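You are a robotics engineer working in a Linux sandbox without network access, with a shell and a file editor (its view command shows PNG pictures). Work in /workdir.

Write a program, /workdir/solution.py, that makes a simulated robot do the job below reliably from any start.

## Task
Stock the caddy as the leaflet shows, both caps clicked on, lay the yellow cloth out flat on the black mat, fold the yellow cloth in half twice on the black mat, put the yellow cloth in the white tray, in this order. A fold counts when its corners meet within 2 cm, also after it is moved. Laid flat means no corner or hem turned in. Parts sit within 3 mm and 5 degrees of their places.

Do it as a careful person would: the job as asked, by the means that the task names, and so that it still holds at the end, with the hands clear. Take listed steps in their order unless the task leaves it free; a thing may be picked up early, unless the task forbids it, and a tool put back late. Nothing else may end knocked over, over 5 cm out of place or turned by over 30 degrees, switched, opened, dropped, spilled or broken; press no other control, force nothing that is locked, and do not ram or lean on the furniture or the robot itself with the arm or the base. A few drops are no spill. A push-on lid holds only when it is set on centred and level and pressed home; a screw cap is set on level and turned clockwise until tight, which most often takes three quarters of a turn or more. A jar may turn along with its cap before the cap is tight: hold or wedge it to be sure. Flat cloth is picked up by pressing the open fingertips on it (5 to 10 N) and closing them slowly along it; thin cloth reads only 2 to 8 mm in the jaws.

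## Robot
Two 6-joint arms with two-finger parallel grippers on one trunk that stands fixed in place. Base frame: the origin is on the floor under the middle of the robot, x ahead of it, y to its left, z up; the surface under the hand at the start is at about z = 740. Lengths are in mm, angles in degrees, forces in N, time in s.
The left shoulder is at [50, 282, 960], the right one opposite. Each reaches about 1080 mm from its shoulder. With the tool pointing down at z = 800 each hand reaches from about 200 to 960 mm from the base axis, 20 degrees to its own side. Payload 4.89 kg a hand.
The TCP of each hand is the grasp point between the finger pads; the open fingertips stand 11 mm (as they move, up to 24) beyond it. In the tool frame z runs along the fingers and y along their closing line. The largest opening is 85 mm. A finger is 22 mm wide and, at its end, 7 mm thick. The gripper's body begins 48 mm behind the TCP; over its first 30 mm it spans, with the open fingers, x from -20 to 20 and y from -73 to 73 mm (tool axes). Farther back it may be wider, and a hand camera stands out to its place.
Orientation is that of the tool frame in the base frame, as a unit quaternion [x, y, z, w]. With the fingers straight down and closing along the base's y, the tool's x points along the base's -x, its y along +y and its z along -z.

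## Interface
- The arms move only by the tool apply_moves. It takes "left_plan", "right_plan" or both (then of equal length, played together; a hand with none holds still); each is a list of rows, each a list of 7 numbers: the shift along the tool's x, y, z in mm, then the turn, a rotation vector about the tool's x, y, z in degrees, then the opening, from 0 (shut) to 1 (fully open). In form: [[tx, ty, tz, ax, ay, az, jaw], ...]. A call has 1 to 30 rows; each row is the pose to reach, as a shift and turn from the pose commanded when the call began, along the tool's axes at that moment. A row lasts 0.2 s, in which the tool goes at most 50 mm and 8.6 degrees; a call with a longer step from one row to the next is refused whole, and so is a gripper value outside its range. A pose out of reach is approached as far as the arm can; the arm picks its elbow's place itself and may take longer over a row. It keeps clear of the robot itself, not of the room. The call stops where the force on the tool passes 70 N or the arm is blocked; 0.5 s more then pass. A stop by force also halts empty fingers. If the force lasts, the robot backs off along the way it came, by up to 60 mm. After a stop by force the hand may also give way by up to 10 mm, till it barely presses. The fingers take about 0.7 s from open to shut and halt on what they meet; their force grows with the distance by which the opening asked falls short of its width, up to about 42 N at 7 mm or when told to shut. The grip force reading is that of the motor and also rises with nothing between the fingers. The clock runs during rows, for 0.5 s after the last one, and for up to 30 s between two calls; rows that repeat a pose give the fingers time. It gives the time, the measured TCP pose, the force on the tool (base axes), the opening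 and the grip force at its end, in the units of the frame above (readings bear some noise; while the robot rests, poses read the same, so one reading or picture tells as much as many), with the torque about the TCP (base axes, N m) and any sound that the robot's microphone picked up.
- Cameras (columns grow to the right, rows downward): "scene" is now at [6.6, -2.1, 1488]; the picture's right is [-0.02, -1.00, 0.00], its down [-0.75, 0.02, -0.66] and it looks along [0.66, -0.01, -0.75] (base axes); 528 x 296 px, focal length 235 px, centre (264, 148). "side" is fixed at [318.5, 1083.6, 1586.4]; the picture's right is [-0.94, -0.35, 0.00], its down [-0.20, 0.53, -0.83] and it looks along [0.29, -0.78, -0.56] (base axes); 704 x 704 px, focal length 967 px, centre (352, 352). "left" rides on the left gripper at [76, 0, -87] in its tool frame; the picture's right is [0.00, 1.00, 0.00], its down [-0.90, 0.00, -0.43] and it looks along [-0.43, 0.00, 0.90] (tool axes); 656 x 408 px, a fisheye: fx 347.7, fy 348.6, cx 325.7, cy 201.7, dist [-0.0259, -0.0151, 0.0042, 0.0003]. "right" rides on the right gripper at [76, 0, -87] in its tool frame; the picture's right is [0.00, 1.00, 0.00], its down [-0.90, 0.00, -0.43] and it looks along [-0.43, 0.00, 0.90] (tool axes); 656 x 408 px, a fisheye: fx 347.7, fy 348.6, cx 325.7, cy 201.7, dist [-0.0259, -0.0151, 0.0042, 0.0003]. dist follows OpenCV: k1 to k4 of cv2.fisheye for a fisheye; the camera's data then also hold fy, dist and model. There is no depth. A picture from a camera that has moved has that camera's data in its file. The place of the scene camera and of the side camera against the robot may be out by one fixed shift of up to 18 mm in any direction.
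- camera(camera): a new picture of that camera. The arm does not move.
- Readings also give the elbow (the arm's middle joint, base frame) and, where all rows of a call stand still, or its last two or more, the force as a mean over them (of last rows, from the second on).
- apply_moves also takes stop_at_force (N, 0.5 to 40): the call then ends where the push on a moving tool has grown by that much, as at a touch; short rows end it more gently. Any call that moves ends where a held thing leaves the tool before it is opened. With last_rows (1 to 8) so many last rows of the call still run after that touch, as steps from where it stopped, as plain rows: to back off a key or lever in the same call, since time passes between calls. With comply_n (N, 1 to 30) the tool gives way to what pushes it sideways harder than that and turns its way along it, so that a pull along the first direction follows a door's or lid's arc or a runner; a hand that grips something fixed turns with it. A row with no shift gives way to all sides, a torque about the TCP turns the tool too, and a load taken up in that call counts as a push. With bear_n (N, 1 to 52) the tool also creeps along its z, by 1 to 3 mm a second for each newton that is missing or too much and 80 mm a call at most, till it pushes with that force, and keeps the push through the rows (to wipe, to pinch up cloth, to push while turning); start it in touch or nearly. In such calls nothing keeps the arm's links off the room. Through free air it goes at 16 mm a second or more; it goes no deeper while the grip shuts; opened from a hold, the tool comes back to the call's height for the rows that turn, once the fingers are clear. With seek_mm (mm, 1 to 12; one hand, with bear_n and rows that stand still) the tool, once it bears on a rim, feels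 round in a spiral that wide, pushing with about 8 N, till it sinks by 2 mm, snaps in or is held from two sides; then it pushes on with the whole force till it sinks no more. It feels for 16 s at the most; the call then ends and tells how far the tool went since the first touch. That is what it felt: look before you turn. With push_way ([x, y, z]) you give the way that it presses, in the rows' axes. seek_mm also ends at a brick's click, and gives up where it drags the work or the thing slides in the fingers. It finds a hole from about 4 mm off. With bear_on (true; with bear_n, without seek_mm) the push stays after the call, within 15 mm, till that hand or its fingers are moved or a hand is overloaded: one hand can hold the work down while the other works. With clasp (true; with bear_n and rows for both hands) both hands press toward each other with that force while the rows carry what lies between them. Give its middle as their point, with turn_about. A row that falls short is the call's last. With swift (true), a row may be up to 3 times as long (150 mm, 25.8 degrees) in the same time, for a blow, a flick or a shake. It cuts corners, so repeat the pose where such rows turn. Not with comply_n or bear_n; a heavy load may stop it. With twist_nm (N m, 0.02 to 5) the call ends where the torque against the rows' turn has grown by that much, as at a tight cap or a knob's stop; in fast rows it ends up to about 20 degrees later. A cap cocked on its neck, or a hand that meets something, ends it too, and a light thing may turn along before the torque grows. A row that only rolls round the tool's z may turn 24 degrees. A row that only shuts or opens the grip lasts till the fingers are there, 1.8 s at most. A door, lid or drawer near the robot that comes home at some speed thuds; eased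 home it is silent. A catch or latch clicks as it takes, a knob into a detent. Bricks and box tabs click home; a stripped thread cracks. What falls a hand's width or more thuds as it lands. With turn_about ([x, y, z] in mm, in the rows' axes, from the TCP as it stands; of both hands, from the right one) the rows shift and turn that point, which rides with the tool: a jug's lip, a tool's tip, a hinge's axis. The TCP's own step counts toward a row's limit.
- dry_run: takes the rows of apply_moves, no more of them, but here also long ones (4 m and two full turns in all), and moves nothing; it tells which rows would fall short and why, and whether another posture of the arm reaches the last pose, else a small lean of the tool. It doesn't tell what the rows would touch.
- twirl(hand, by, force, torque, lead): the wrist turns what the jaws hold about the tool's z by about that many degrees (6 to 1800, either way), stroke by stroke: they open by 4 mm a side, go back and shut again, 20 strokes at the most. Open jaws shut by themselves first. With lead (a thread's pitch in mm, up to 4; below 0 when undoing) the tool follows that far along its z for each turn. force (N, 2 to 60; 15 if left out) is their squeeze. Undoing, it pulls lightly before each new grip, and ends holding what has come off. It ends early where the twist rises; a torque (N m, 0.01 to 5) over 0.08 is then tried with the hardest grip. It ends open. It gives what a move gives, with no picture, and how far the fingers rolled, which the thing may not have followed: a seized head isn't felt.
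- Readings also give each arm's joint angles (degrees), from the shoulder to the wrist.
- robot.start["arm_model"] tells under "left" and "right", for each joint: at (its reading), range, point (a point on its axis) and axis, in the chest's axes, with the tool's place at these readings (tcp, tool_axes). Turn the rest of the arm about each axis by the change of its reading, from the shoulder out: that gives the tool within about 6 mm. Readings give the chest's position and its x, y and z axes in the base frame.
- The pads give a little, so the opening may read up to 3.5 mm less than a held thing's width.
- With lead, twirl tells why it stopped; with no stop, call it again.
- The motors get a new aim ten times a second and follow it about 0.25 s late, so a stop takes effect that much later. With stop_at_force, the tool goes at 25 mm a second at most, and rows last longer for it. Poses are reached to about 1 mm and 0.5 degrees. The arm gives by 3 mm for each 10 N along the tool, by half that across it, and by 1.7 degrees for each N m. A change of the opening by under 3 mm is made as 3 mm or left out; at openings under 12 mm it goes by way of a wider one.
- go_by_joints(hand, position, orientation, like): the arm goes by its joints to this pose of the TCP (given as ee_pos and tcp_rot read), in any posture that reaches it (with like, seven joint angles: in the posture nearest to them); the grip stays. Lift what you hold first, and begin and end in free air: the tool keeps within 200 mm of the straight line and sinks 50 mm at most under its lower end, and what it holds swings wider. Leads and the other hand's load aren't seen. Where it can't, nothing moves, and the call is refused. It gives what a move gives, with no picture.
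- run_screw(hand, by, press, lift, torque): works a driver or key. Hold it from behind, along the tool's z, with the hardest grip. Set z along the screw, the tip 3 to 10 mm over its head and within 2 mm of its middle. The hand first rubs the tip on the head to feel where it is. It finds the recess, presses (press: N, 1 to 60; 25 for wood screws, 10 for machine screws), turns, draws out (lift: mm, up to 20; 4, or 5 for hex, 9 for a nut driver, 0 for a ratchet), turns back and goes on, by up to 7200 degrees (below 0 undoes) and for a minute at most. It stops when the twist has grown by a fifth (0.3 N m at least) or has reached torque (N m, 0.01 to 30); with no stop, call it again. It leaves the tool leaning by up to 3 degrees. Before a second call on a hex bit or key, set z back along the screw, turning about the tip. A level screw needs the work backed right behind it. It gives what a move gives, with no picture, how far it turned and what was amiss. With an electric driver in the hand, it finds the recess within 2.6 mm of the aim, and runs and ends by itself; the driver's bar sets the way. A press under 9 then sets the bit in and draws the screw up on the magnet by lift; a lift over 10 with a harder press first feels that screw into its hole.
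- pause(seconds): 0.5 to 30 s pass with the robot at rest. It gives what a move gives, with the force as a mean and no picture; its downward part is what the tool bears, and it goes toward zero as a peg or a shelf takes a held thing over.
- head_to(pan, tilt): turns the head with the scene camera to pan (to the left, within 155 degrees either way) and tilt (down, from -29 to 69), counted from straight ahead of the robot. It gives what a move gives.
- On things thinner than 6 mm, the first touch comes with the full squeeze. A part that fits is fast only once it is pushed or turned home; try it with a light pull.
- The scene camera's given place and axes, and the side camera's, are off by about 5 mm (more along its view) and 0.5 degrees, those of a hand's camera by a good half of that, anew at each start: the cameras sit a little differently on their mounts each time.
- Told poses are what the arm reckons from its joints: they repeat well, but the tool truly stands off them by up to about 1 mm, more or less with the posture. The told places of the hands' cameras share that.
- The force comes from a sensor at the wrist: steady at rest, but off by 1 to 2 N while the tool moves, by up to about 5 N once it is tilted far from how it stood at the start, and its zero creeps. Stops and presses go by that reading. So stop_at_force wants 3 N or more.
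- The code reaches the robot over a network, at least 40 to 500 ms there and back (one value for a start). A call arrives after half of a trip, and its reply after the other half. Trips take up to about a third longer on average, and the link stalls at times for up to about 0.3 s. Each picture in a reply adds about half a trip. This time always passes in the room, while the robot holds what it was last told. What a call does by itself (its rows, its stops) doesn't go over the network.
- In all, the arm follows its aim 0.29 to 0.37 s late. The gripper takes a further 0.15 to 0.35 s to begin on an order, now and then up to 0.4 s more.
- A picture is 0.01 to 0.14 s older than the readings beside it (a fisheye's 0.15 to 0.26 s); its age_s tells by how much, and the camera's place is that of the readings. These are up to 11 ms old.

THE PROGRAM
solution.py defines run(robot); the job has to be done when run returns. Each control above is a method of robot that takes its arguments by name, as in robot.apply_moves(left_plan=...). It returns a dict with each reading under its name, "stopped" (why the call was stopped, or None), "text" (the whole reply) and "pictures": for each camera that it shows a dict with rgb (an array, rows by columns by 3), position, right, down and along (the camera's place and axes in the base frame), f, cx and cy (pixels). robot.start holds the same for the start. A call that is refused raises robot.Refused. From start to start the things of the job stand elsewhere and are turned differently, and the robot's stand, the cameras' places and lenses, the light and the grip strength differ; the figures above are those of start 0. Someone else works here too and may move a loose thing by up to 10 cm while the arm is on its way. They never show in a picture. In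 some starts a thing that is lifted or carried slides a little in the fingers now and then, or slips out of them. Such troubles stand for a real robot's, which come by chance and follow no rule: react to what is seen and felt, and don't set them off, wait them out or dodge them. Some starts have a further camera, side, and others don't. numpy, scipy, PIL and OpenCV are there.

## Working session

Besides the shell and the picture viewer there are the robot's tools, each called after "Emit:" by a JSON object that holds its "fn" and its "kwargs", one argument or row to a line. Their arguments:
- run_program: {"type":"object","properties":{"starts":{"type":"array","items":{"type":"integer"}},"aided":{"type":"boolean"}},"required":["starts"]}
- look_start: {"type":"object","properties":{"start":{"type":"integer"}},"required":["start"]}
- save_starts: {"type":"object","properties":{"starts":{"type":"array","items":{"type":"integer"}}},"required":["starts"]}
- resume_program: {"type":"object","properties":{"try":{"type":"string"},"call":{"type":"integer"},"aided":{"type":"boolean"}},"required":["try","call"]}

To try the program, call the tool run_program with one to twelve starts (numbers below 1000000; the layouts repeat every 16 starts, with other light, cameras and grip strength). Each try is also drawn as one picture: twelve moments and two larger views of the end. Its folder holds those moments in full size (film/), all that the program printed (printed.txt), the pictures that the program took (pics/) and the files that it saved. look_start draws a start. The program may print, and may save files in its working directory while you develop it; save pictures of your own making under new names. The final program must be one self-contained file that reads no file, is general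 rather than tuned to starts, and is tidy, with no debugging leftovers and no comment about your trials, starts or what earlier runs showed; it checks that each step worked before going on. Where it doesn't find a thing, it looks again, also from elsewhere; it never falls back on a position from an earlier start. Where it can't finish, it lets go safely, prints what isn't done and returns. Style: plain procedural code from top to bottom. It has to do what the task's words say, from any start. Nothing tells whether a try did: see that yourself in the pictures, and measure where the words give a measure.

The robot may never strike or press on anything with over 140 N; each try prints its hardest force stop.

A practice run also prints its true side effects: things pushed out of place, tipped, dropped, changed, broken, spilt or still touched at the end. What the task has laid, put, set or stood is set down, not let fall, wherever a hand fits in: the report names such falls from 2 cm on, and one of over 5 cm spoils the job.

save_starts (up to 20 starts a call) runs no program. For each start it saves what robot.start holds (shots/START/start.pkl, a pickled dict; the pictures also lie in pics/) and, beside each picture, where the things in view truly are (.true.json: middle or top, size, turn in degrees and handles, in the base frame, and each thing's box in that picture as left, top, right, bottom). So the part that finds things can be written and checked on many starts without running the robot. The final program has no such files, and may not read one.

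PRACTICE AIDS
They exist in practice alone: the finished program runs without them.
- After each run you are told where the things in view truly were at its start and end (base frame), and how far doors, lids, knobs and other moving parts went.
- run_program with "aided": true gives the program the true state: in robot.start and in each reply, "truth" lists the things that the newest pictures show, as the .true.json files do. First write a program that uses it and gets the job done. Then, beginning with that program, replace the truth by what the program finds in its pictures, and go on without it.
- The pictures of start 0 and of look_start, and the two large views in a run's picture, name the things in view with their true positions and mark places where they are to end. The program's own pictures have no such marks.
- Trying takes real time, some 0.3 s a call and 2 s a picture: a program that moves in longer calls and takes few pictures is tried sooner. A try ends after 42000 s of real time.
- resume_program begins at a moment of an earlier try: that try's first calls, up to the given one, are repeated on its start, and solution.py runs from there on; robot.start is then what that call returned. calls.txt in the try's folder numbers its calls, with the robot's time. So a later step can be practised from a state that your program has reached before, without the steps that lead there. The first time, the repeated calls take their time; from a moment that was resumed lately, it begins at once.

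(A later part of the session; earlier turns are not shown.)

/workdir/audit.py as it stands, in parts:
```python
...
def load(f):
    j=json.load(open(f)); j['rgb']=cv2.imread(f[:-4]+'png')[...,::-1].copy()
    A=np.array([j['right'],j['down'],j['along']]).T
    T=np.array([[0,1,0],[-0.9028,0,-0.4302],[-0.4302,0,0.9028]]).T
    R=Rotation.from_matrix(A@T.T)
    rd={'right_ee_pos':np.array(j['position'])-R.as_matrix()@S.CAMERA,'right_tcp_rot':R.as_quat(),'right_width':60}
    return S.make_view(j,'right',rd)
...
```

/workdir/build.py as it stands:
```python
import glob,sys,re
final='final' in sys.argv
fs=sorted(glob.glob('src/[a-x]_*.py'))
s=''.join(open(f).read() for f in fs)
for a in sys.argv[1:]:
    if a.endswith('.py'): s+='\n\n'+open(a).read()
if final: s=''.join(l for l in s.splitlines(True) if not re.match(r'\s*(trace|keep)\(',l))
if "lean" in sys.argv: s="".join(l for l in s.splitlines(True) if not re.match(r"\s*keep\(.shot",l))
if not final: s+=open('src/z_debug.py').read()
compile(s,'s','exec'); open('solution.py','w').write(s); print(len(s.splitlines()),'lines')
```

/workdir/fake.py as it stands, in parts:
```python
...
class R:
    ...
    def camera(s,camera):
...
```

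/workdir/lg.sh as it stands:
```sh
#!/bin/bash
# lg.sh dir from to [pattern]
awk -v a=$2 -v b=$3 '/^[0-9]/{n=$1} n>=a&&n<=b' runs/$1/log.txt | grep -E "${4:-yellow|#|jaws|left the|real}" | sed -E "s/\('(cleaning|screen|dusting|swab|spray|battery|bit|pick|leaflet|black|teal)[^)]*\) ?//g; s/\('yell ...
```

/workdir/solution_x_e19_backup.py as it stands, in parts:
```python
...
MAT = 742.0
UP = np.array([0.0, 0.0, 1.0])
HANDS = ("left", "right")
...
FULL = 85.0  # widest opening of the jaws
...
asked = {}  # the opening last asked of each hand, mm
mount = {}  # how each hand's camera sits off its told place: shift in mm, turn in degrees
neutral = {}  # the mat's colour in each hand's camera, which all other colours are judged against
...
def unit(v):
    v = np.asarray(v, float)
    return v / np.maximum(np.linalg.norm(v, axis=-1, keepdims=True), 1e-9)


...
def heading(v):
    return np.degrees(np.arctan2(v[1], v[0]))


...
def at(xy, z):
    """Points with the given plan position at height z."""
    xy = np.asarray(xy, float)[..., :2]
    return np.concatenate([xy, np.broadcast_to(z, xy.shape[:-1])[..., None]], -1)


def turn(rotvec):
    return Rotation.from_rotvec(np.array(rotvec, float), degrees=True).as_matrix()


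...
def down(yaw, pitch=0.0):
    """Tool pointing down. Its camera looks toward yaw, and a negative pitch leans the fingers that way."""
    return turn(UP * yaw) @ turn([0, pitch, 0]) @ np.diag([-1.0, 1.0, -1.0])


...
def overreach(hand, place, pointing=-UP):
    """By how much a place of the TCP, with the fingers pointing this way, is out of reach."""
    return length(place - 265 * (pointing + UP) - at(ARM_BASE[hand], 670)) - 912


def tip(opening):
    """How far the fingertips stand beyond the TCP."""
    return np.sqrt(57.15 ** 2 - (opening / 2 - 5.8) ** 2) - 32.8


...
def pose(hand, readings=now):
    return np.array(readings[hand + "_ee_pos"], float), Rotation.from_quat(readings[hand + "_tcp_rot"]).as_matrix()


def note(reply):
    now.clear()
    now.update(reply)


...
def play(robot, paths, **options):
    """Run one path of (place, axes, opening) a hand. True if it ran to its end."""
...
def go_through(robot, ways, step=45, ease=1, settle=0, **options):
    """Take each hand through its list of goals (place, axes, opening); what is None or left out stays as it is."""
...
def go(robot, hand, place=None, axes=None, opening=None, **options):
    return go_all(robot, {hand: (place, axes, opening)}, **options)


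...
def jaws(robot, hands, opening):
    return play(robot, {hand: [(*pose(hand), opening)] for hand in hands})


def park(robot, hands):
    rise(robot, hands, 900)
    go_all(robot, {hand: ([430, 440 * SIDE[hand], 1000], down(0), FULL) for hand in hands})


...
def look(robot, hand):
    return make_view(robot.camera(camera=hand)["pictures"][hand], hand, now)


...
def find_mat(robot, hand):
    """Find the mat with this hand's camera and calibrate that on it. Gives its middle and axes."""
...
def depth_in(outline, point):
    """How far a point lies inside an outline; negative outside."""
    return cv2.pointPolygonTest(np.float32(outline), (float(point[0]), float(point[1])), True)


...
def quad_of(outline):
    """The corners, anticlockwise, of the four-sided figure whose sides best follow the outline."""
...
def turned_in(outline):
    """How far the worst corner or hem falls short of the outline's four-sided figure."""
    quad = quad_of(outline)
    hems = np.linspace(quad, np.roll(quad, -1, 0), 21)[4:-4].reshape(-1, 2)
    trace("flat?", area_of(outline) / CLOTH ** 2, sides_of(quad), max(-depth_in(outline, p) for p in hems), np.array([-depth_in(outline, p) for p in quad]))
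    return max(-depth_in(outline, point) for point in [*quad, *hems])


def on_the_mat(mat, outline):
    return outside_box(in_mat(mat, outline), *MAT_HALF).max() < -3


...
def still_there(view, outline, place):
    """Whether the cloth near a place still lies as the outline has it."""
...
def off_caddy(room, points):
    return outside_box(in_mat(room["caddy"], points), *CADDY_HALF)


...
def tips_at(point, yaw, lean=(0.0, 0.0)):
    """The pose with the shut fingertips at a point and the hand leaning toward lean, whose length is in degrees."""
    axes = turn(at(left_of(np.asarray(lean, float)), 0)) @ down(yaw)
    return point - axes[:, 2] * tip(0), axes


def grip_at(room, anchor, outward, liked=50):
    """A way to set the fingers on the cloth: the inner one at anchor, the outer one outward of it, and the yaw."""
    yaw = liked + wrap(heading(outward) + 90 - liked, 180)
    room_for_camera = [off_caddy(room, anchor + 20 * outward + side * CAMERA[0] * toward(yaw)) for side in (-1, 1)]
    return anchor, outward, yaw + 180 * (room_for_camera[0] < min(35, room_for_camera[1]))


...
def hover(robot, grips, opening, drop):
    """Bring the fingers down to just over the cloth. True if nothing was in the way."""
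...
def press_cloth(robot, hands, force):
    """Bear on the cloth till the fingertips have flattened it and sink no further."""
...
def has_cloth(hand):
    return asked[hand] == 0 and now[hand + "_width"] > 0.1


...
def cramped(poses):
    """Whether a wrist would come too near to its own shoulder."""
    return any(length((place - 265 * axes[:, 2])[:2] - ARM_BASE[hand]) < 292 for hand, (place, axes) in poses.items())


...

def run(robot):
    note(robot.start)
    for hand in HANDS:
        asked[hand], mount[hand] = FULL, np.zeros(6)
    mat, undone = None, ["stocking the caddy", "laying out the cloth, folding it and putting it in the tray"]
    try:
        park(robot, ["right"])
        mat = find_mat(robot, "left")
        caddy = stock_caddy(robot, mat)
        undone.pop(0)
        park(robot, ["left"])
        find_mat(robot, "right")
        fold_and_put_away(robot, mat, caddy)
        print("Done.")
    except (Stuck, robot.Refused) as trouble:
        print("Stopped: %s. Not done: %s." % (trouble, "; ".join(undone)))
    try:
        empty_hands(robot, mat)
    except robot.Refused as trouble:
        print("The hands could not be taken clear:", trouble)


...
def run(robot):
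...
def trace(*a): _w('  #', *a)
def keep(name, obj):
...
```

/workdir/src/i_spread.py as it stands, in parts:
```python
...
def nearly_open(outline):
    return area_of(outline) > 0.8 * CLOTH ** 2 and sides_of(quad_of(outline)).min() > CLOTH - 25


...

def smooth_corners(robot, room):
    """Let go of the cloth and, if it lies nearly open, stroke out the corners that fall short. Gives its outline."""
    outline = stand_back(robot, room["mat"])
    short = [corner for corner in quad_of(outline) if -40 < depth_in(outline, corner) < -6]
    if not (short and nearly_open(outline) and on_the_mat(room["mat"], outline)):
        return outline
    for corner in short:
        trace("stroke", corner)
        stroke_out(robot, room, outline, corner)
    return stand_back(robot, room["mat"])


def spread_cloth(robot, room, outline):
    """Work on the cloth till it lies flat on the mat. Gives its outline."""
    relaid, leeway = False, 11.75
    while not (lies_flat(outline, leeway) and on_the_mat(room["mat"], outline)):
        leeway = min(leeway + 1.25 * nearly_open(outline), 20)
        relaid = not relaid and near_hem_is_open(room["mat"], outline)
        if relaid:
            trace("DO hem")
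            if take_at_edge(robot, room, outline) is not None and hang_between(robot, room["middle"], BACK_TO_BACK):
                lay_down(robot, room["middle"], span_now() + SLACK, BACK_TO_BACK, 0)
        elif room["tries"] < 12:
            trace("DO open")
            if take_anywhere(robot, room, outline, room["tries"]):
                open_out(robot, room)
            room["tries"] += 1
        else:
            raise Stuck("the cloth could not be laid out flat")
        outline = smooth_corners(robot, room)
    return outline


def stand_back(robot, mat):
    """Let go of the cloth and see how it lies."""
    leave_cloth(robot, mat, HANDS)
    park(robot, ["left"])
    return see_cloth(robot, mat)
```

```bash
cd /workdir && cat src/b_motion.py; cat src/h_edge.py
```

```text
# ---------------------------------------------------------------- moving

def pose(hand, readings=now):
    return np.array(readings[hand + "_ee_pos"], float), Rotation.from_quat(readings[hand + "_tcp_rot"]).as_matrix()


def note(reply):
    now.clear()
    now.update(reply)


def fell_short(reply):
    return any("approached as far" in key for key in reply)


def as_rows(path, place, axes):
    return [[*map(float, (p - place) @ axes), *map(float, rotvec(axes.T @ a)), float(w / FULL)] for p, a, w in path]


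def play(robot, paths, **options):
    """Run one path of (place, axes, opening) a hand. True if it ran to its end."""
    for first in range(0, len(next(iter(paths.values()))), 30):
        plans = {hand + "_plan": as_rows(path[first:first + 30], *(path[first - 1][:2] if first else pose(hand)))
                 for hand, path in paths.items()}
        asked.update({hand: path[:first + 30][-1][2] for hand, path in paths.items()})
        note(robot.apply_moves(**plans, **options))
        if now["stopped"] or fell_short(now):
            return False
    return True


def go_through(robot, ways, step=45, ease=1, settle=0, **options):
    """Take each hand through its list of goals (place, axes, opening); what is None or left out stays as it is."""
    knots, openings = {}, dict(asked)
    for hand, goals in ways.items():
        state = [*pose(hand), asked[hand]]
        knots[hand] = []
        for goal in [(), *goals]:
            state = [old if new is None else new for old, new in zip(state, (*goal, None, None, None))]
            knots[hand].append(np.r_[state[0], lean_and_yaw(hand, *state[:2])])
        openings[hand] = state[2]
    spans = np.diff(list(knots.values()), axis=1)
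    rows = np.maximum(length(spans[..., :3]) / step, (length(spans[..., 3:6]) + np.abs(spans[..., 6])) / 8.2).max(0)
    times = np.r_[0, np.cumsum(rows + 1e-6)]
    count = int(np.ceil(times[-1]))
    ticks = times[-1] * np.r_[np.cumsum(np.convolve(np.ones(count) / count, np.ones(ease) / ease)), np.ones(settle)]
    paths = {}
    for hand in ways:
        states = np.transpose([np.interp(ticks, times, column) for column in np.transpose(knots[hand])])
        paths[hand] = [(v[:3], turn(v[3:6]) @ down(v[6]), openings[hand]) for v in states]
    return play(robot, paths, **options)


def go_all(robot, goals, **options):
    return go_through(robot, {hand: [goal] for hand, goal in goals.items()}, **options)


def go(robot, hand, place=None, axes=None, opening=None, **options):
    return go_all(robot, {hand: (place, axes, opening)}, **options)


def shift(robot, hand, by, **options):
    return go(robot, hand, pose(hand)[0] + by, **options)


def rise(robot, hands, z, **options):
    low = {hand: (at(pose(hand)[0], z),) for hand in hands if pose(hand)[0][2] < z - 3}
    return not low or go_all(robot, low, **options)


def jaws(robot, hands, opening):
    return play(robot, {hand: [(*pose(hand), opening)] for hand in hands})


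def park(robot, hands):
    rise(robot, hands, 900)
    go_all(robot, {hand: ([430, 440 * SIDE[hand], 1000], down(0), FULL) for hand in hands})



# ---------------------------------------------------------------- taking the cloth at the table's edge
# A pinch from above would crease the hems and could miss a layer, so the jaws take all layers by their faces.

TABLE_EDGE = -MAT_HALF[0] - 10  # in the mat's frame
OVERHANG = 22.0
TILT = 35.0  # how far the hands lean toward the robot to get under it
SCOOP = (-34, -26, -16, -5, 11), (-4, -5, -9, -7, 1)  # the lower fingertip's way up past the edge: its z and its x
TOW_POINT = 46.0  # how far inside its leading side the cloth is pressed when it is towed


def side_by_side(middle, yaw, lean, span=100.0):
    """Poses of both hands back to back, with their fingertips either side of a point, leaning back from yaw."""
    left = at(toward(yaw + 90), 0)
    poses = {}
    for hand, side in SIDE.items():
        axes = turn(-lean * left) @ tips_at(middle, yaw - 90 * side, max(16 - span / 10, -6) * side * left[:2])[1]
        poses[hand] = middle + span / 2 * side * left - axes[:, 2] * tip(0), axes
    return poses


def cramped(poses):
    """Whether a wrist would come too near to its own shoulder."""
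    return any(length((place - 265 * axes[:, 2])[:2] - ARM_BASE[hand]) < 292 for hand, (place, axes) in poses.items())


def lane_of(mat):
    """The stretch of the table's edge, in the mat's frame, at which the cloth is taken."""
    roomy = [y for y in range(-70, 131, 5)
             if not cramped(side_by_side(at(on_mat(mat, TABLE_EDGE - OVERHANG, y), MAT), heading(mat[1][:, 0]), TILT))]
    if not roomy:
        raise Stuck("there is no room for the hands at the table's edge")
    return roomy[0], min(roomy[-1], roomy[0] + 80)


def tow(robot, outline, tracks, opening, holder=None):
    """Press the fingertips on the cloth and slide it, all its layers as one, through each hand's places and yaws."""
    grips = {hand: (place - opening / 2 * toward(yaw + 90), toward(yaw + 90), yaw) for hand, ((place, yaw), *_) in tracks.items()}
    *_, hand = tracks
    if not (hover(robot, grips, opening, 0) and still_there(look(robot, hand), outline, grips[hand][0])):
        return False
    press_cloth(robot, grips, 6 if holder else 10)
    ways = {hand: [(at(place, pose(hand)[0][2] - 1.5 * bool(holder)), down(yaw)) for place, yaw in track] for hand, track in tracks.items()}
    if not holder:
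        return go_through(robot, ways, step=14, settle=1, bear_n=10)
    ways[holder] = [(pose(holder)[0] + at(place - tracks[hand][0][0], 0),) for place, _ in tracks[hand]]
    return go_through(robot, ways, step=14, settle=1)


def tow_to_edge(robot, room, outline, quad):
    """Turn the quad's first side toward the robot and bring it over the table's edge. True if the hands got there.

    Limp cloth follows only where it is pressed: the open cloth at both near corners, the folded strip at both ends.
    Layers slide on each other least under fingers that are close together.
    """
    mat, (width, extent) = room["mat"], sides_of(quad)[:2]
    first = heading(quad[0] - quad[1]) - 90
    by, reach = wrap(heading(mat[1][:, 0]) - first), extent / 2 - TOW_POINT
    if width > 220:
        spots, drift = {"left": (-reach, 100, 0), "right": (-reach, -100, 0)}, 0
    elif extent > 220:
        spots, drift = {"left": (-reach, 0, 0), "right": (reach, 0, 180)}, -by
    else:
        spots, drift = {"right": (-reach, 0, 0)}, by
    x, y = in_mat(mat, quad.mean(0))
    back, aside = x - (TABLE_EDGE - OVERHANG + extent / 2), np.clip(y + drift, *room["lane"]) - y
    course = [(on_mat(mat, x - back * t ** 2, y + aside * t * (2 - t)), first + by * t) for t in np.linspace(0, 1, 10)]
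    tracks = {hand: [(middle + ahead * toward(yaw) + left * toward(yaw + 90), yaw + twist) for middle, yaw in course]
              for hand, (ahead, left, twist) in spots.items()}
    return tow(robot, outline, tracks, 66 if width > 220 else 24)


def take_by_faces(robot, mat, poses, thick=False, outline=None):
    """Get a finger of each hand under the overhang, raise it and shut the jaws on it. True if all hands then hold it.

    The poses have the shut fingertips at the table's edge.
    """
    def lower_tips_at(x, z, opening=80.0, wider=0):
        return {hand: (place + mat[1] @ [x, wider * SIDE[hand], z] + axes @ [0, np.sign(axes[2, 1]) * opening / 2, tip(0) - tip(opening)], axes, opening)
                for hand, (place, axes) in poses.items()}

    def creep(*spots):
        return go_through(robot, through([lower_tips_at(*spot) for spot in spots]), step=5, stop_at_force=6)

    rise(robot, poses, 900)
    if not go_through(robot, through([lower_tips_at(60, 110, wider=40), lower_tips_at(-32, 25)])):
        return False
    if outline is not None and not still_there(look(robot, "right"), outline, poses["right"][0]):
        return False
    if not creep((-28, -20)):
        return False
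    creep((-26, -34), (-4, -34))
    keep("shot", [look(robot, hand) for hand in list(poses)[-1:]])
    # The upper fingertips keep close over the cloth, so that its corners can't flop over as they are raised.
    top, clear = (8, 20) if thick else (4, 7)
    spots = [(np.interp(z, *SCOOP), z, np.clip((clear - z) / np.sin(np.radians(TILT)), 12, 80))
             for z in np.linspace(-34, top, 17)]
    if not play(robot, through([lower_tips_at(*spot) for spot in spots]), stop_at_force=8):
        jaws(robot, poses, 50)
        creep((-32, 25))
        return False
    play(robot, through([lower_tips_at(*spots[-1][:2], opening) for opening in [*np.arange(spots[-1][2] - 7, 12, -7), 0, 0, 0, 0, 0]]))
    keep("shot", [look(robot, hand) for hand in list(poses)[-1:]])
    return all(has_cloth(hand) for hand in poses)


def take_side(robot, mat, outline):
    """Take the side that overhangs the table's edge with both hands, next to its corners."""
    x, y = in_mat(mat, outline).T
    right, left = np.sort(y[np.abs(x - TABLE_EDGE - 5) < 5])[[0, -1]]
    folded = left - right < 220
    inset, span = (21, 100) if folded else (13, left - right - 26)
    poses = side_by_side(at(on_mat(mat, TABLE_EDGE, left - inset - span / 2), MAT), heading(mat[1][:, 0]), TILT, span)
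    return take_by_faces(robot, mat, poses, folded, outline)


def side_to_take(mat, outline):
    """The cloth's corners, beginning with the side to take: the near one, or the left one if a fresh fold lies near."""
    quad = quad_toward(outline, mat[1][:2, 0])
    width, extent = sides_of(quad)[:2]
    fresh_fold = extent < 220 and (width > 220 or in_mat(mat, quad[0])[0] > TABLE_EDGE + 60)
    return np.roll(quad, 1, 0) if fresh_fold else quad


def take_at_edge(robot, room, outline):
    """Bring a side of the cloth over the table's edge and take it. Gives where the cloth's corners lay, or None."""
    mat = room["mat"]
    quad = side_to_take(mat, outline)
    width, extent = sides_of(quad).reshape(2, 2).mean(0)
    for _ in range(5):
        # An overhang droops and a creased hem stands up, so the corners of that side are reckoned from the other two.
        quad[:2] = quad[:1:-1] + (extent if extent < 220 else CLOTH + 5) * unit(quad[:2].sum(0) - quad[2:].sum(0))
        overhang = TABLE_EDGE - in_mat(mat, quad[:2])[:, 0]
        trace("edge", overhang, in_mat(mat, quad[:2].mean(0))[1], room["lane"])
        if overhang.min() < OVERHANG - 9 or overhang.max() > OVERHANG + 12:
            if not tow_to_edge(robot, room, outline, quad):
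                break
        elif take_side(robot, mat, outline):
            return quad
        outline = stand_back(robot, mat)
        quad = quad_toward(outline, mat[1][:2, 0])
        if abs(sides_of(quad)[2] - width) > 20:
            break
    return None
```

```bash
cd /workdir && cat > t38.py <<'EOF'
import glob,re,sys,numpy as np
for d in sorted(glob.glob('runs/*_start*'),key=lambda d:int(d[5:].split('_')[0])):
    n=int(d[5:].split('_')[0])
    if n<int(sys.argv[1]): continue
    try: L=open(d+'/log.txt').read().splitlines()
    except: continue
    if not any(l.startswith('  # mat') for l in L) or not any('DO fold1' in l for l in L): continue
    c=None; fl=None; rec=None; num=0; strokes=0; rej=0
    for l in L:
        if l[:1].isdigit(): num=l.split()[0]
        if '# TRUE' in l: c=np.array(eval(re.search(r'TRUE (\[\[.*?\]\])',l)[1]),float); op='True' in l
        if '# flat?' in l: fl=l
        if '# stroke' in l: strokes+=1
        if 'DO fold1' in l: rec=(c.copy(),fl,op,num)
    k,fl,op,num=rec
    gap=max(np.linalg.norm(c[i]-c[j]) for i in range(4) for j in range(i))
    m=k.mean(0); name=lambda p:('n' if p[0]<m[0] else 'f')+('l' if p[1]>m[1] else 'r')
    far=np.linalg.norm(c-np.median(c,0),axis=1).argmax()
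    sh=[float(x) for x in re.findall(r'\[([^]]*)\]',fl)[-1].split()]
    print(d[5:].ljust(14),num.rjust(4),'gap %2.0f'%gap,name(k[far]),'short',' '.join('%2.0f'%x for x in sorted(sh)[::-1]),'| z',' '.join('%s%2d'%(name(p),p[2]-743) for p in k[np.argsort(-k[:,2])]),op,'strokes',strokes)
EOF
python3 t38.py 110
```

```text
115_start242    356 gap  9 fr short  4  2  1  0 | z fl 9 nl 5 nr 0 fr 0 False strokes 0
115_start250    245 gap  9 fl short  4  3  2  1 | z nr10 fr 6 fl 5 nl 2 False strokes 0
115_start244    273 gap 10 nl short  3  2  2 -2 | z nr 4 fr 4 nl 4 fl 0 False strokes 0
115_start255    253 gap 18 fl short  7  4  3  1 | z nl 6 fr 0 nr 0 fl 0 False strokes 0
115_start254    245 gap  6 fr short  7  2  1  1 | z fl 6 nr 0 nl 0 fr 0 False strokes 0
115_start252    238 gap 11 nl short  7  4  3  0 | z nl14 nr10 fr 9 fl 0 False strokes 0
115_start243    351 gap 13 fl short  3  3  2  1 | z nr 8 fr 5 fl 3 nl 0 False strokes 0
115_start246    243 gap 15 fl short  3  2  2  0 | z nl 6 fr 4 nr 3 fl 0 False strokes 0
115_start241    242 gap 11 nl short  3  2  2  1 | z nl 7 nr 3 fr 0 fl 0 False strokes 0
116_start280    381 gap  9 fl short  5  3  2  2 | z fr 0 nr 0 nl 0 fl 0 False strokes 0
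116_start277    277 gap  9 fl short  5  2  1 -1 | z nl 6 fl 2 nr 0 fr 0 False strokes 0
116_start253    274 gap  9 fl short  3  3  2  1 | z fr 2 fl 1 nl 0 nr 0 False strokes 0
116_start265    280 gap  6 nr short  5  3  2 -1 | z nl 3 fr 0 nr 0 fl 0 False strokes 0
116_start261    304 gap 16 fl short  4  0  0  0 | z fl10 nl 9 nr 0 fr 0 False strokes 0
116_start263    262 gap 20 fl short  8  7  1 -1 | z nr 2 nl 1 fr 0 fl 0 False strokes 0
116_start267    266 gap  9 fl short  5  3  2 -0 | z fl 1 nl 1 nr 0 fr 0 False strokes 0
116_start264    300 gap 372 nr short  8  5  3 -2 | z fr 0 nr 0 nl 0 fl 0 False strokes 0
116_start247    384 gap 19 fl short  3  3  1  1 | z fr 2 nr 2 fl 0 nl 0 False strokes 0
116_start256    262 gap  7 fr short  7  4  3  1 | z fr 3 fl 1 nl 0 nr 0 False strokes 0
116_start269    244 gap 11 fl short  5  4  1 -0 | z nl 5 nr 3 fr 0 fl 0 False strokes 0
116_start262    306 gap 14 fl short  5  4  2  1 | z fl11 fr 9 nr 8 nl 0 False strokes 0
127_start316    393 gap 13 fl short  5  4  3 -2 | z nl 5 nr 4 fl 0 fr 0 False strokes 0
127_start326    270 gap 22 nl short  3  2  1  1 | z nl 7 fl 6 nr 0 fr 0 False strokes 0
127_start311    420 gap 27 nl short 15  6  4  2 | z nr19 fl16 nl 2 fr 0 False strokes 0
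127_start315    291 gap  8 fl short  2  2  2  2 | z fl10 nl 8 nr 1 fr 0 False strokes 0
127_start327    238 gap 21 fl short  5  3  1 -1 | z fr 6 nr 6 nl 5 fl 0 False strokes 0
127_start312    234 gap 16 fl short  5  4  3 -2 | z fr 0 nr 0 nl 0 fl 0 False strokes 0
127_start313    271 gap  9 nl short  4  4  4 -0 | z fl 1 fr 0 nr 0 nl 0 False strokes 0
127_start310    269 gap  7 nl short  6  2  1  0 | z nl 6 fl 5 nr 0 fr 0 False strokes 0
127_start309    603 gap 14 nl short  4  3  3  3 | z nl13 fr 8 fl 1 nr 0 False strokes 0
127_start308    235 gap 339 nl short  4  3  2  1 | z fr 0 nr 0 nl 0 fl 0 False strokes 0
127_start319    233 gap 13 fl short  5  5  0  0 | z nr 9 nl 6 fl 1 fr 0 False strokes 0
127_start314    244 gap 14 fl short  4  4  3  1 | z nl 3 fr 0 nr 0 fl 0 False strokes 0
156_start402   1169 gap 41 nl short 12 11  5  2 | z fr18 nr 4 fl 0 nl 0 False strokes 12
156_start405    470 gap  9 fr short  2  2  1 -0 | z fr 4 fl 4 nl 3 nr 0 False strokes 0
156_start401    248 gap 10 nl short  4  2  1  0 | z nl 5 nr 2 fr 0 fl 0 False strokes 0
156_start407    262 gap 16 fl short  5  4  3  3 | z nl 2 nr 1 fr 0 fl 0 False strokes 0
156_start414    232 gap 11 fl short  5  4  1 -1 | z nr 0 nl 0 fl 0 fr 0 False strokes 0
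156_start406    258 gap  9 nl short  4  3  2  1 | z nr 5 nl 2 fr 0 fl 0 False strokes 0
156_start400    361 gap 15 nl short  2  2  2 -0 | z nl 4 fr 4 fl 1 nr 0 False strokes 0
156_start408    238 gap 21 fl short  5  3  2 -2 | z nl 4 fr 1 nr 0 fl 0 False strokes 0
156_start412    391 gap 28 nl short  4  3  2 -0 | z nr11 fr 3 fl 0 nl 0 False strokes 0
156_start413    302 gap 12 fl short  2  1  0 -0 | z fr10 fl 4 nr 4 nl 0 False strokes 0
156_start403    246 gap  6 fl short  4  2  2 -0 | z nr 7 fr 3 fl 1 nl 0 False strokes 0
156_start415   1160 gap 32 nr short 11 10  4  0 | z fl12 nr11 nl 2 fr 0 False strokes 4
```

```bash
cd /workdir && for r in 158 159 160 161 162; do echo == $r; grep -h "REL\|flat?" runs/${r}_start1035/log.txt | cut -c1-170; done; cat runs/161_start1035/log.txt | cut -c1-170 | grep -v REL | head -30; sed -n 485,520p runs/157_start1035/calls.txt | cut -c1-100; grep -n "def overreach" -A12 src/a_head.py; grep -n "def lean_and_yaw" -A14 src/*.py;  grep -n "^CADDY_HALF\|^MAT_HALF" src/*.py; grep -n "def tip(" -A4 src/a_head.py
```

```text
== 158
  # REL start [[0, 0, 0], [0, 0, 0], [0, 0, 0], [0, 0, 0]] z [0. 9. 3. 3.] diag 401 1.00 14.00
  # REL pinched [[0, 0, 0], [8, 9, 0], [0, 0, 0], [0, 0, 0]] z [0. 9. 3. 3.] diag 389 0.99 2.00
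  # REL over [[0, 0, 0], [56, 61, 6], [0, 0, 0], [0, 0, 0]] z [ 0. 15.  3.  3.] diag 318 0.95 2.00
  # REL end [[0, 0, 0], [-4, -2, 0], [0, 0, 0], [0, 0, 0]] z [0. 9. 3. 3.] diag 405 1.00 15.50
== 159
  # REL start [[0, 0, 0], [0, 0, 0], [0, 0, 0], [0, 0, 0]] z [0. 9. 3. 3.] diag 401 1.00 14.00
  # REL pinched [[-2, -2, 0], [6, 10, 4], [-2, -3, 0], [-3, -3, 0]] z [ 0. 13.  3.  3.] diag 385 0.99 2.80
  # REL over [[-2, -2, 0], [57, 63, 5], [-2, -3, 0], [-3, -3, 0]] z [ 0. 14.  3.  3.] diag 312 0.93 2.80
  # REL end [[-2, -2, 0], [-4, -6, 0], [-6, -7, 0], [-6, -3, 0]] z [0. 9. 3. 3.] diag 402 0.99 15.50
== 160
  # REL start [[0, 0, 0], [0, 0, 0], [0, 0, 0], [0, 0, 0]] z [0. 9. 3. 3.] diag 401 1.00 14.00
  # REL pinched [[0, 0, 0], [7, 10, 0], [0, 0, 0], [0, 0, 0]] z [0. 9. 3. 3.] diag 389 0.99 2.00
  # REL over [[0, 0, 0], [69, 73, 3], [0, 0, 0], [0, 0, 0]] z [ 0. 12.  3.  3.] diag 301 0.94 1.50
  # REL end [[0, 0, 0], [-3, -5, -4], [0, 0, 0], [0, 0, 0]] z [0. 5. 3. 3.] diag 407 1.00 15.50
== 161
  # REL start [[0, 0, 0], [0, 0, 0], [0, 0, 0], [0, 0, 0]] z [0. 9. 3. 3.] diag 401 1.00 14.00
  # REL pinched [[0, 0, 0], [9, 8, 1], [0, 0, 0], [0, 0, 0]] z [ 0. 10.  3.  3.] diag 389 0.99 1.50
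  # REL over [[0, 0, 0], [70, 70, 3], [0, 0, 0], [0, 0, 0]] z [ 0. 12.  3.  3.] diag 302 0.93 1.50
  # REL end [[0, 0, 0], [-1, -2, -6], [0, 0, 0], [0, 0, 0]] z [0. 3. 3. 3.] diag 403 0.99 15.50
== 162
  # REL start [[0, 0, 0], [0, 0, 0], [0, 0, 0], [0, 0, 0]] z [0. 9. 3. 3.] diag 401 1.00 14.00
  # REL pinched [[-1, -1, 0], [5, 11, 4], [-2, -3, 0], [-3, -2, 0]] z [ 0. 13.  3.  3.] diag 386 0.99 2.40
  # REL over [[-1, -1, 0], [67, 75, 6], [-2, -3, 0], [-3, -2, 0]] z [ 0. 15.  3.  3.] diag 297 0.90 2.40
  # REL end [[-3, -2, 0], [-4, -7, 1], [-8, -9, 0], [-9, -4, 0]] z [ 0. 10.  3.  3.] diag 400 1.00 16.40
1 CAM right T_ ('cleaning caddy', [624, 347, 758], 1) ('screen spray', [588, 378, 798], 1) ('dusting brush', [626, 347, 794], 1) ('swab tube', [662, 318, 781], 1) ('spray
2 CAM right show/T_
3 hover/go_through 11 t1199 2s r [495.3, -110.4, 815.1] F[1, 0, 1] w44.0 g0  
4 hover/go_through 8 t1201 1s r [494.9, -109.0, 775.9] F[0, -1, 1] w44.0 g0  
5 press_cloth 9 t1204 2s r [495.0, -109.3, 768.1] F[1, 0, 1] w44.0 g0  
6 press_cloth 4 t1206 2s r [495.1, -109.2, 765.4] F[1, 0, 3] w44.0 g1  
7 press_cloth 4 t1208 3s r [495.1, -109.2, 765.3] F[1, -1, 4] w44.0 g0  
8  9 t1212 9s r [495.0, -109.4, 769.5] F[0, -1, 2] w1.5 g22  
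9 CAM right show/T_ ('yellow cloth', [[771, -127, 743], [496, -110, 753], [471, 165, 746], [767, 169, 746]], 0.99, 755.0) ('white tray', [624, -281, 752], 0) ('bit packet
10 way/go_through 14 t1216 12s r [547.5, -56.5, 763.6] F[-5, 1, 3] w1.5 g22  
11 CAM right show/T_ ('yellow cloth', [[771, -127, 743], [557, -48, 755], [471, 165, 746], [767, 169, 746]], 0.93, 758.0)
12 way/go_through 10 t1220 9s r [480.6, -124.4, 767.7] F[-4, 0, 1] w1.5 g22  
13 jaws 1 t1221 4s r [480.7, -124.3, 768.1] F[-2, 1, 3] w15.3 g0  
14 go_through 7 t1224 3s r [462.9, -142.7, 807.3] F[-4, 0, 1] w15.5 g0  
15 go_through 8 t1226 2s r [495.2, -109.8, 860.2] F[0, -1, 0] w15.5 g0  
16 CAM right show/T_ ('yellow cloth', [[771, -127, 743], [486, -120, 746], [471, 165, 746], [767, 169, 746]], 0.99, 754.0) ('battery packet', [575, -462, 748], 0)
real time 54.42
485 1177.8 s apply_moves
486 1179.6 s apply_moves
487 1181.3 s apply_moves
488 1182.5 s apply_moves
489 1185.3 s apply_moves
490 1187.7 s apply_moves
491 1188.9 s apply_moves
492 1191.6 s apply_moves
493 1191.9 s camera
494 1194.3 s apply_moves
495 1194.6 s camera
496 1198.1 s apply_moves
497 1200.7 s apply_moves
498 1201.0 s camera
499 1204.6 s apply_moves
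500 1206.4 s apply_moves
501 1208.5 s apply_moves
502 1209.9 s apply_moves
503 1211.9 s apply_moves
504 1214.5 s apply_moves
505 1217.1 s apply_moves
506 1217.4 s camera
507 1219.8 s apply_moves
508 1220.1 s camera
509 1223.0 s apply_moves
510 1223.3 s camera
511 1226.4 s apply_moves
512 1226.7 s camera
513 1232.1 s apply_moves
514 1232.4 s camera
515 1235.5 s apply_moves
516 1238.0 s apply_moves
517 1242.5 s apply_moves
518 1244.5 s apply_moves
519 1247.8 s apply_moves
520 1248.1 s camera
88:def overreach(hand, place, pointing=-UP):
89-    """By how much a place of the TCP, with the fingers pointing this way, is out of reach."""
90-    return length(place - 265 * (pointing + UP) - at(ARM_BASE[hand], 670)) - 912
91-
92-
93-def tip(opening):
94-    """How far the fingertips stand beyond the TCP."""
95-    return np.sqrt(57.15 ** 2 - (opening / 2 - 5.8) ** 2) - 32.8
96-
97-
98-def ramp(value, zero, one):
99-    return np.clip((value - zero) / (one - zero), 0, 1)
100-
src/a_head.py:82:def lean_and_yaw(hand, place, axes):
src/a_head.py-83-    lean = swing(-UP, axes[:, 2])
src/a_head.py-84-    middle = middle_yaw(hand, place)
src/a_head.py-85-    return np.r_[rotvec(lean), middle + wrap(heading(-(lean.T @ axes)[:, 0]) - middle)]
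src/a_head.py-86-
src/a_head.py-87-
src/a_head.py-88-def overreach(hand, place, pointing=-UP):
src/a_head.py-89-    """By how much a place of the TCP, with the fingers pointing this way, is out of reach."""
src/a_head.py-90-    return length(place - 265 * (pointing + UP) - at(ARM_BASE[hand], 670)) - 912
src/a_head.py-91-
src/a_head.py-92-
src/a_head.py-93-def tip(opening):
src/a_head.py-94-    """How far the fingertips stand beyond the TCP."""
src/a_head.py-95-    return np.sqrt(57.15 ** 2 - (opening / 2 - 5.8) ** 2) - 32.8
src/a_head.py-96-
src/c_vision.py:230:MAT_HALF = (229.0, 249.5)
src/d_parts.py:4:CADDY_HALF = (75.0, 28.0)
93:def tip(opening):
94-    """How far the fingertips stand beyond the TCP."""
95-    return np.sqrt(57.15 ** 2 - (opening / 2 - 5.8) ** 2) - 32.8
96-
97-
```

```bash
cd /workdir && for d in 156_start402 156_start415 127_start311; do echo == $d; awk '/^[0-9]/{n=$1} /# TRUE/{t=$0} /# flat\?/{split($0,a," "); if (a[3]>0.8) {print n, substr($0,11,90); print "      ", substr(t,10,85)}} /# DO|# stroke/{print n, $0}' runs/$d/log.txt | sed -E 's/\.[0-9]+([] ])/\1/g; s/ +/ /g' | head -70; done
```

```text
== 156_start402
173 # DO open
334 # stroke [ 456 -186]
343 # stroke [770 78]
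358 1 [297 281 290 297] 3 [ 9 5 14 5]
 [[523, 143, 743], [789, 86, 743], [793, -176, 743], [509, -144, 757]] 0 770 CEN
358 # DO hem
404 # stroke [ 450 -184]
414 # stroke [771 77]
429 1 [296 288 296 292] 1 [ 8 4 16 2]
 [[525, 144, 743], [794, 91, 743], [796, -173, 743], [508, -147, 757]] 0 759 CEN
429 # DO open
589 # stroke [ 442 -191]
599 # stroke [768 52. ]
614 1 [295 287 291 294] 2 [10 2 20 2]
 [[516, 126, 743], [770, 57, 743], [769, -206, 743], [487, -160, 759]] 0 759 CEN
614 # DO open
846 # stroke [ 449 -184]
856 # stroke [769 65]
867 1 [290 294 294 286 ] 2 [13 5 21 3]
 [[435, 72, 743], [695, 19, 743], [693, -254, 743], [429, -203, 755]] 0 755 CENT
867 # DO open
998 # stroke [ 454 -186]
1008 # stroke [769 73]
1023 1 [293 295 294 292] 1 [12 3 22 0]
 [[524, 148, 743], [784, 88, 743], [780, -181, 744], [502, -135, 760]] 0 760 CEN
1023 # DO open
1146 # stroke [ 750 -208]
1154 # stroke [478 103]
1169 1 [295 298 288 287] 2 [ 2 12 4 10]
 [[426, -152, 747], [708, -164, 761], [738, 121, 743], [458, 116, 743]] 0 761 CE
1169 # DO fold1
1199 # DO fold2
1234 # DO tray
== 156_start415
164 # DO open
345 # DO open
552 0 [254 286 273 292] 9 [ 7 1 4 18 ]
 [[794, 94, 743], [671, -126, 765], [429, -91, 746], [529, 158, 743]] 0 767 CENT
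552 # DO open
719 # stroke [ 492 -128 ]
729 # stroke [749 183]
745 0 [301 297 274 280] 4 [ 8 14 7 17]
 [[818, -59, 745], [766, 199, 751], [499, 207, 743], [538, -72, 760]] 0 761 CENT
745 # DO open
938 # DO open
1134 # stroke [ 499 -124]
1144 # stroke [745 194]
1160 1 [292 286 290 290] 2 [ 3 11 0 9 ]
 [[761, -125, 743], [713, 157, 755], [431, 131, 745], [493, -139, 754]] 0 756 CE
1160 # DO fold1
1190 # DO fold2
1225 # DO tray
== 127_start311
170 # DO open
256 1 [289 292 292 293] 1 [ 1 -0 2 14]
 [[783, -239, 743], [487, -230, 743], [488, 57, 753], [765, 38, 743]] 0 753 CENT
256 # DO hem
285 1 [292 293 295 289] 1 [-0 2 15 2]
 [[778, -242, 743], [481, -232, 743], [482, 59, 743], [761, 37, 743]] 0 751 CENT
285 # DO open
420 1 [287 294 293 288] 3 [ 3 5 14 1]
 [[780, -244, 743], [763, 34, 759], [487, 55, 745], [493, -222, 762]] 0 762 CENT
420 # DO fold1
450 # DO fold2
496 # DO tray
```

```bash
cd /workdir && python3 - <<'EOF'
p='src/i_spread.py'; s=open(p).read()
a=s.index('def smooth_corners'); b=s.index('def spread_cloth')
new='''def bend_back(robot, room, outline, corner):
    """Take a corner that a crease keeps standing by its tip and roll it over the cloth, which bends the crease the other way."""
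    hand, other = HANDS if corner[1] > 0 else HANDS[::-1]
    outward = unit(corner - outline.mean(0))
    crease = corner + min(depth_in(outline, corner) - 6, -17) * outward
    grip = grip_at(room, crease - 22 * outward, outward, 0)
    stations = (-15, 28, 0), (-66, 28, 60), (-95, 8, 60), (-66, 28, 60), (-15, 28, 40), (4, 9, 40)

    def roll(level):
        return [tips_at(at(crease + x * outward, level + z), grip[2], lean * outward) for x, z, lean in stations]

    hindered = any(cramped({hand: (place, axes)}) or overreach(hand, place, axes[:, 2]) > 0 for place, axes in roll(MAT))
    trace("bend", corner, depth_in(outline, corner), hindered, off_caddy(room, np.linspace(corner, corner + 160 * outward, 5)).min())
    if hindered or off_caddy(room, np.linspace(corner, corner + 160 * outward, 5)).min() < 115:
        return
    park(robot, [other])
    if not (hover(robot, {hand: grip}, 44, 0) and still_there(look(robot, hand), outline, corner)):
        return
    press_cloth(robot, [hand], 5)
    level = pose(hand)[0][2] - tip(44)
    play(robot, {hand: [(at(crease, level + 3 + tip(opening)), down(grip[2]), opening) for opening in (44, 36, 28, 20, 12, 0, 0, 0, 0)]})
    keep("shot", [look(robot, hand)])
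    if has_cloth(hand):
        for way in (roll(level)[:3], roll(level)[3:]):
            go_through(robot, {hand: way}, step=15, settle=2)
        jaws(robot, [hand], 16)
        go_through(robot, {hand: [(pose(hand)[0] + at(x * outward, z),) for x, z in ((22, 8), (26, 40))]}, step=8)
    go(robot, hand, at(crease, 860), down(grip[2]), 44)


def smooth_corners(robot, room):
    """Let go of the cloth and, if it lies nearly open, see to the corners that fall short. Gives its outline."""
    outline = stand_back(robot, room["mat"])
    for remedy, at_most in ((stroke_out, 40), (bend_back, 16)):
        short = [corner for corner in quad_of(outline) if 6 < -depth_in(outline, corner) < at_most]
        trace("short", turned_in(outline))
        if short and nearly_open(outline) and on_the_mat(room["mat"], outline):
            for corner in short:
                trace("stroke", corner)
                remedy(robot, room, outline, corner)
            outline = stand_back(robot, room["mat"])
    return outline


'''
open(p,'w').write(s[:a]+new+s[b:])
open('x_e20.py','w').write('''def run(robot):
    note(robot.start)
    for hand in HANDS: asked[hand], mount[hand] = FULL, np.zeros(6)
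    T = {t["name"]: t for t in robot.camera(camera="scene")["truth"]}
    trace(T["cleaning caddy"])
    mat = find_mat(robot, "right"); neutral["left"] = neutral["right"]
    c = T["cleaning caddy"]; s = np.array(T["swab tube"]["centre"]) - T["screen spray"]["centre"]
    room = dict(mat=mat, caddy=(np.array(c["centre"], float), turn(UP * heading(s))))
    o = smooth_corners(robot, room)
    trace("END", turned_in(o))
''')
EOF
python3 build.py x_e20.py
```

```text
1898 lines
```

Emit:
{"fn": "resume_program", "kwargs": {
  "try": "127_start311",
  "call": 420,
  "aided": true
}}

```text
start 311: the program ran to its end; ended at 1091 s after 63 calls; force stops 0; side effects: none; picture: runs/163_start311/film.png
truly, at the start (base frame, mm): cleaning caddy middle [762.0, 356.0, 756.0], turned -176.0 degrees; screen spray middle [602.0, 297.0, 792.0], turned -162.0 degrees; dusting brush middle [596.0, 376.0, 787.0], turned -50.0 degrees; swab tube middle [529.0, 302.0, 773.0], turned -17.0 degrees; spray cap middle [476.0, 247.0, 754.0], turned -140.0 degrees; swab tube top middle [539.0, 361.0, 750.0], turned 76.0 degrees; yellow cloth middle [883.0, -337.0, 763.0], its own corners [[873.0, -345.0, 741.0], [982.0, -318.0, 742.0], [879.0, -392.0, 774.0], [778.0, -367.0, 741.0]], 23% lying open; black mat top [697.0, -37.0, 742.0], turned -90.0 degrees; white tray top [626.0, -402.0, 744.0], turned -90.0 degrees; white tray middle [626.0, -402.0, 752.0], turned -90.0 degrees
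truly, at the end (base frame, mm): cleaning caddy middle [763.0, 356.0, 756.0], turned -176.0 degrees; screen spray middle [810.0, 359.0, 797.0], turned -121.0 degrees; dusting brush middle [761.0, 355.0, 793.0], turned -50.0 degrees; swab tube middle [716.0, 352.0, 779.0], turned -17.0 degrees; spray cap middle [810.0, 359.0, 840.0], turned -133.0 degrees; swab tube top middle [716.0, 352.0, 813.0], turned 78.0 degrees; yellow cloth middle [667.0, -58.0, 744.0], its own corners [[810.0, -209.0, 743.0], [814.0, 85.0, 746.0], [521.0, 92.0, 743.0], [518.0, -199.0, 748.0]], 100% lying open; black mat top [697.0, -37.0, 742.0], turned -90.0 degrees; white tray top [626.0, -402.0, 744.0], turned -90.0 degrees; leaflet middle [1052.0, 12.0, 873.0], turned -90.0 degrees
truly, parts that move: teal kit box right front ear turns from 90 (shut) to 0 (open) degrees: -0 at the start, -0 to -0 on the way, -0 at the end; teal kit box inner wall turns from 90 (shut) to 0 (open) degrees: -0 at the start, -0 to -0 on the way, -0 at the end; teal kit box wall top turns from 90 (shut) to 0 (open) degrees: -0 at the start, -0 to -0 on the way, -0 at the end
```

View /workdir/start0/pics/000_side.png

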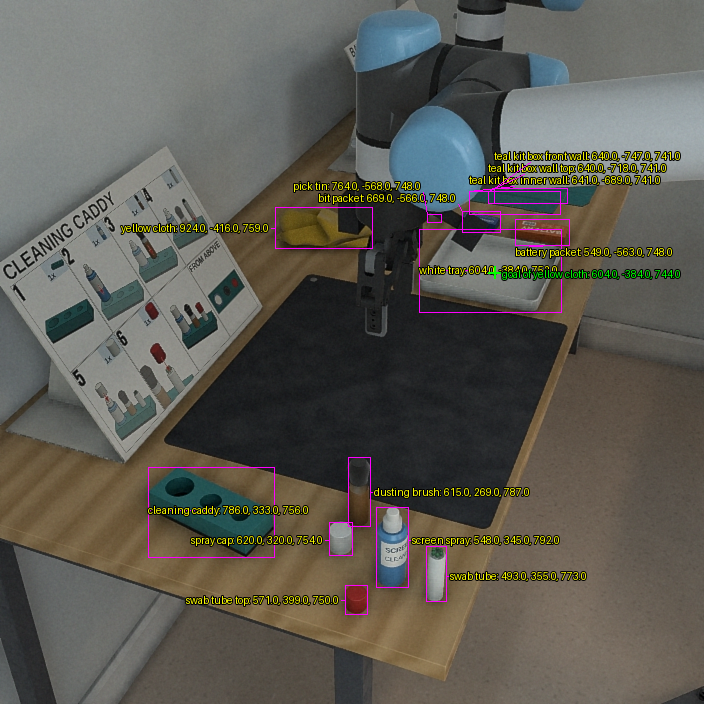

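```bash
cd /workdir && ./lg.sh 163_start311 2 99 "#|bend_back|real" | grep -v "still there\|# outline\|# mount"
```

```text
  # mat right 0.77 [696.22 -37.8  742.  ] -0.14 1.00 [-1.47 -0.84 -3.67 -0.02  0.18  0.3 ] [0.05 0.01 4.09]
  # TRUE [[780,-244,743],[763,34,759],[487,55,745],[493,-222,762]] 0.97 762.00 CENTRE 635.47 -94.05 gaps [277,278,279,288,372,419]
  # flat? 1.00 [288.25 287.28 295.37 292.89] 2.89 [ 1.95  3.44  5.55 14.54]
  # short 14.54
  # stroke [781.74  49.65]
  # TRUE [[812,-208,743],[796,68,759],[525,95,743],[527,-190,763]] 0.98 763.00 CENTRE 667.00 -56.55 gaps [273,277,286,286,373,417]
  # flat? 1.01 [292.55 291.73 288.83 296.04] 1.19 [ 9.26  4.11 13.38  3.23]
  # short 13.38
  # stroke [ 520.07 -199.58]
  # bend [ 520.07 -199.58] -9.26 False 508.01
33 CAM right smooth_corners/bend_back
34 bend_back/press_cloth 9 t1024 2s r [532,-187,766] F[0,0,0] w44.4 g0  
35 bend_back/press_cloth 4 t1026 3s r [533,-187,764] F[0,-1,5] w44.9 g0  
36 bend_back/press_cloth 4 t1028 4s r [533,-187,765] F[0,-1,5] w44.9 g1  
37 smooth_corners/bend_back 9 t1032 9s r [532,-187,768] F[0,0,0] w1.6 g26  
38 CAM right smooth_corners/bend_back [[805,-213,743],[794,64,759],[516,88,743],[532,-188,770]],0.99,770.0)
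39 bend_back/go_through 14 t1036 11s r [584,-136,763] F[-3,0,2] w1.6 g26  
40 bend_back/go_through 10 t1039 9s r [519,-201,768] F[-1,0,0] w1.6 g26  
41 bend_back/jaws 1 t1040 4s r [518,-200,768] F[-1,1,1] w15.6 g0  
42 bend_back/go_through 7 t1043 3s r [499,-219,807] F[-2,0,-1] w15.6 g0  
43 bend_back/go_through 5 t1045 1s r [531,-187,861] F[-1,0,0] w43.7 g0  
  # stroke [813.56  82.56]
  # bend [813.56  82.56] -13.38 False 146.84
48 CAM left smooth_corners/bend_back [[803,-214,743],[792,63,759],[514,86,743],[512,-206,748]],1,759.0)
49 bend_back/press_cloth 9 t1057 5s l [799,70,765] F[0,0,6] w44.4 g1  
50 bend_back/press_cloth 4 t1059 5s l [799,69,765] F[-1,0,5] w43.9 g0  
51 smooth_corners/bend_back 9 t1067 21s l [799,68,768] F[0,0,1] w2.1 g4  
52 CAM left smooth_corners/bend_back [[810,-209,743],[800,70,760],[522,93,743],[518,-199,748]],1,760.0)
53 bend_back/go_through 14 t1071 13s l [746,18,764] F[1,1,3] w2.1 g5  
54 bend_back/go_through 10 t1074 9s l [813,82,769] F[0,-2,0] w2.1 g4  
55 bend_back/jaws 1 t1076 4s l [813,82,769] F[0,-1,0] w16.1 g0  
56 bend_back/go_through 7 t1078 3s l [831,100,809] F[-1,-1,-1] w16.1 g0  
57 bend_back/go_through 5 t1080 1s l [799,69,860] F[0,0,0] w43.9 g0  
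  # TRUE [[810,-209,743],[814,85,746],[521,92,743],[518,-199,748]] 1.00 750.00 CENTRE 666.97 -58.80 gaps [291,292,293,294,410,417]
  # flat? 1.03 [294.01 295.8  295.87 295.16] 1.90 [4.14 3.11 5.2  2.22]
  # END 5.20
real time 192.82
```

```bash
cd /workdir && python3 - <<'EOF'
import glob,json,numpy as np
for s in range(16):
    T={}
    for f in glob.glob('shots/%d/**/*.true.json'%s,recursive=True):
        j=json.load(open(f)); j=j if isinstance(j,list) else j.get('things',j)
        for t in j: T[t['name']]=t
    if not T: continue
    m=T['black mat']; m=np.array(m.get('centre',m.get('top')))
    l=T.get('leaflet')
    if s==0: print(l); print([(n,t.get('centre',t.get('top')),t.get('size')) for n,t in T.items() if 'teal' not in n and n not in ('leaflet',)])
    print(s,m[:2],np.array(l['centre'])-m if l else None,l and l.get('yaw',l.get('turn')),'caddy',np.array(T['cleaning caddy']['centre'])[:2]-m[:2])
EOF
grep -h "# edge" runs/156_start4*/log.txt | sed 's/.*(/(/' | sort | uniq -c
```

```text
None
[('cleaning caddy', [786.0, 333.0, 756.0], [150.0, 56.0, 32.0]), ('screen spray', [548.0, 345.0, 792.0], [34.0, 34.0, 103.0]), ('dusting brush', [615.0, 269.0, 787.0], [27.0, 27.0, 93.0]), ('swab tube', [493.0, 355.0, 773.0], [19.0, 19.0, 66.0]), ('spray cap', [620.0, 320.0, 754.0], [27.0, 27.0, 28.0]), ('swab tube top', [571.0, 399.0, 750.0], [24.0, 24.0, 21.0]), ('yellow cloth', [924.0, -416.0, 759.0], None), ('black mat', [683.0, -21.0, 742.0], [490.0, 450.0]), ('white tray', [604.0, -384.0, 752.0], [205.0, 205.0, 24.0]), ('bit packet', [669.0, -566.0, 748.0], [70.0, 32.0, 16.0]), ('pick tin', [764.0, -568.0, 748.0], [44.0, 44.0, 16.0]), ('battery packet', [549.0, -563.0, 748.0], [92.0, 48.0, 16.0])]
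0 [683. -21.] None None caddy [103. 354.]
1 [704. -37.] None None caddy [ 81. 338.]
2 [618.  -2.] None None caddy [ 59. 260.]
3 [683.  35.] None None caddy [-31. 265.]
4 [584.  41.] [353.  40. 131.] -85.0 caddy [ 21. 335.]
5 [654. 117.] [347.  69. 131.] -85.0 caddy [-16. 330.]
6 [558.  -3.] None None caddy [ 17. 276.]
7 [697. -37.] None None caddy [ 65. 393.]
8 [595. 105.] None None caddy [ 69. 265.]
9 [556. -87.] None None caddy [ 50. 366.]
10 [652.  14.] None None caddy [-25. 392.]
11 [692.  84.] [352.  69. 131.] -92.0 caddy [-68. 263.]
12 [621.  53.] None None caddy [151. 370.]
13 [602. -15.] None None caddy [ 30. 360.]
14 [674. -55.] None None caddy [101. 272.]
15 [599.  79.] [343. 102. 131.] -82.0 caddy [-49. 365.]
      7 (-55, 25)
     59 (-70, 10)
     14 (-70, 5)
```

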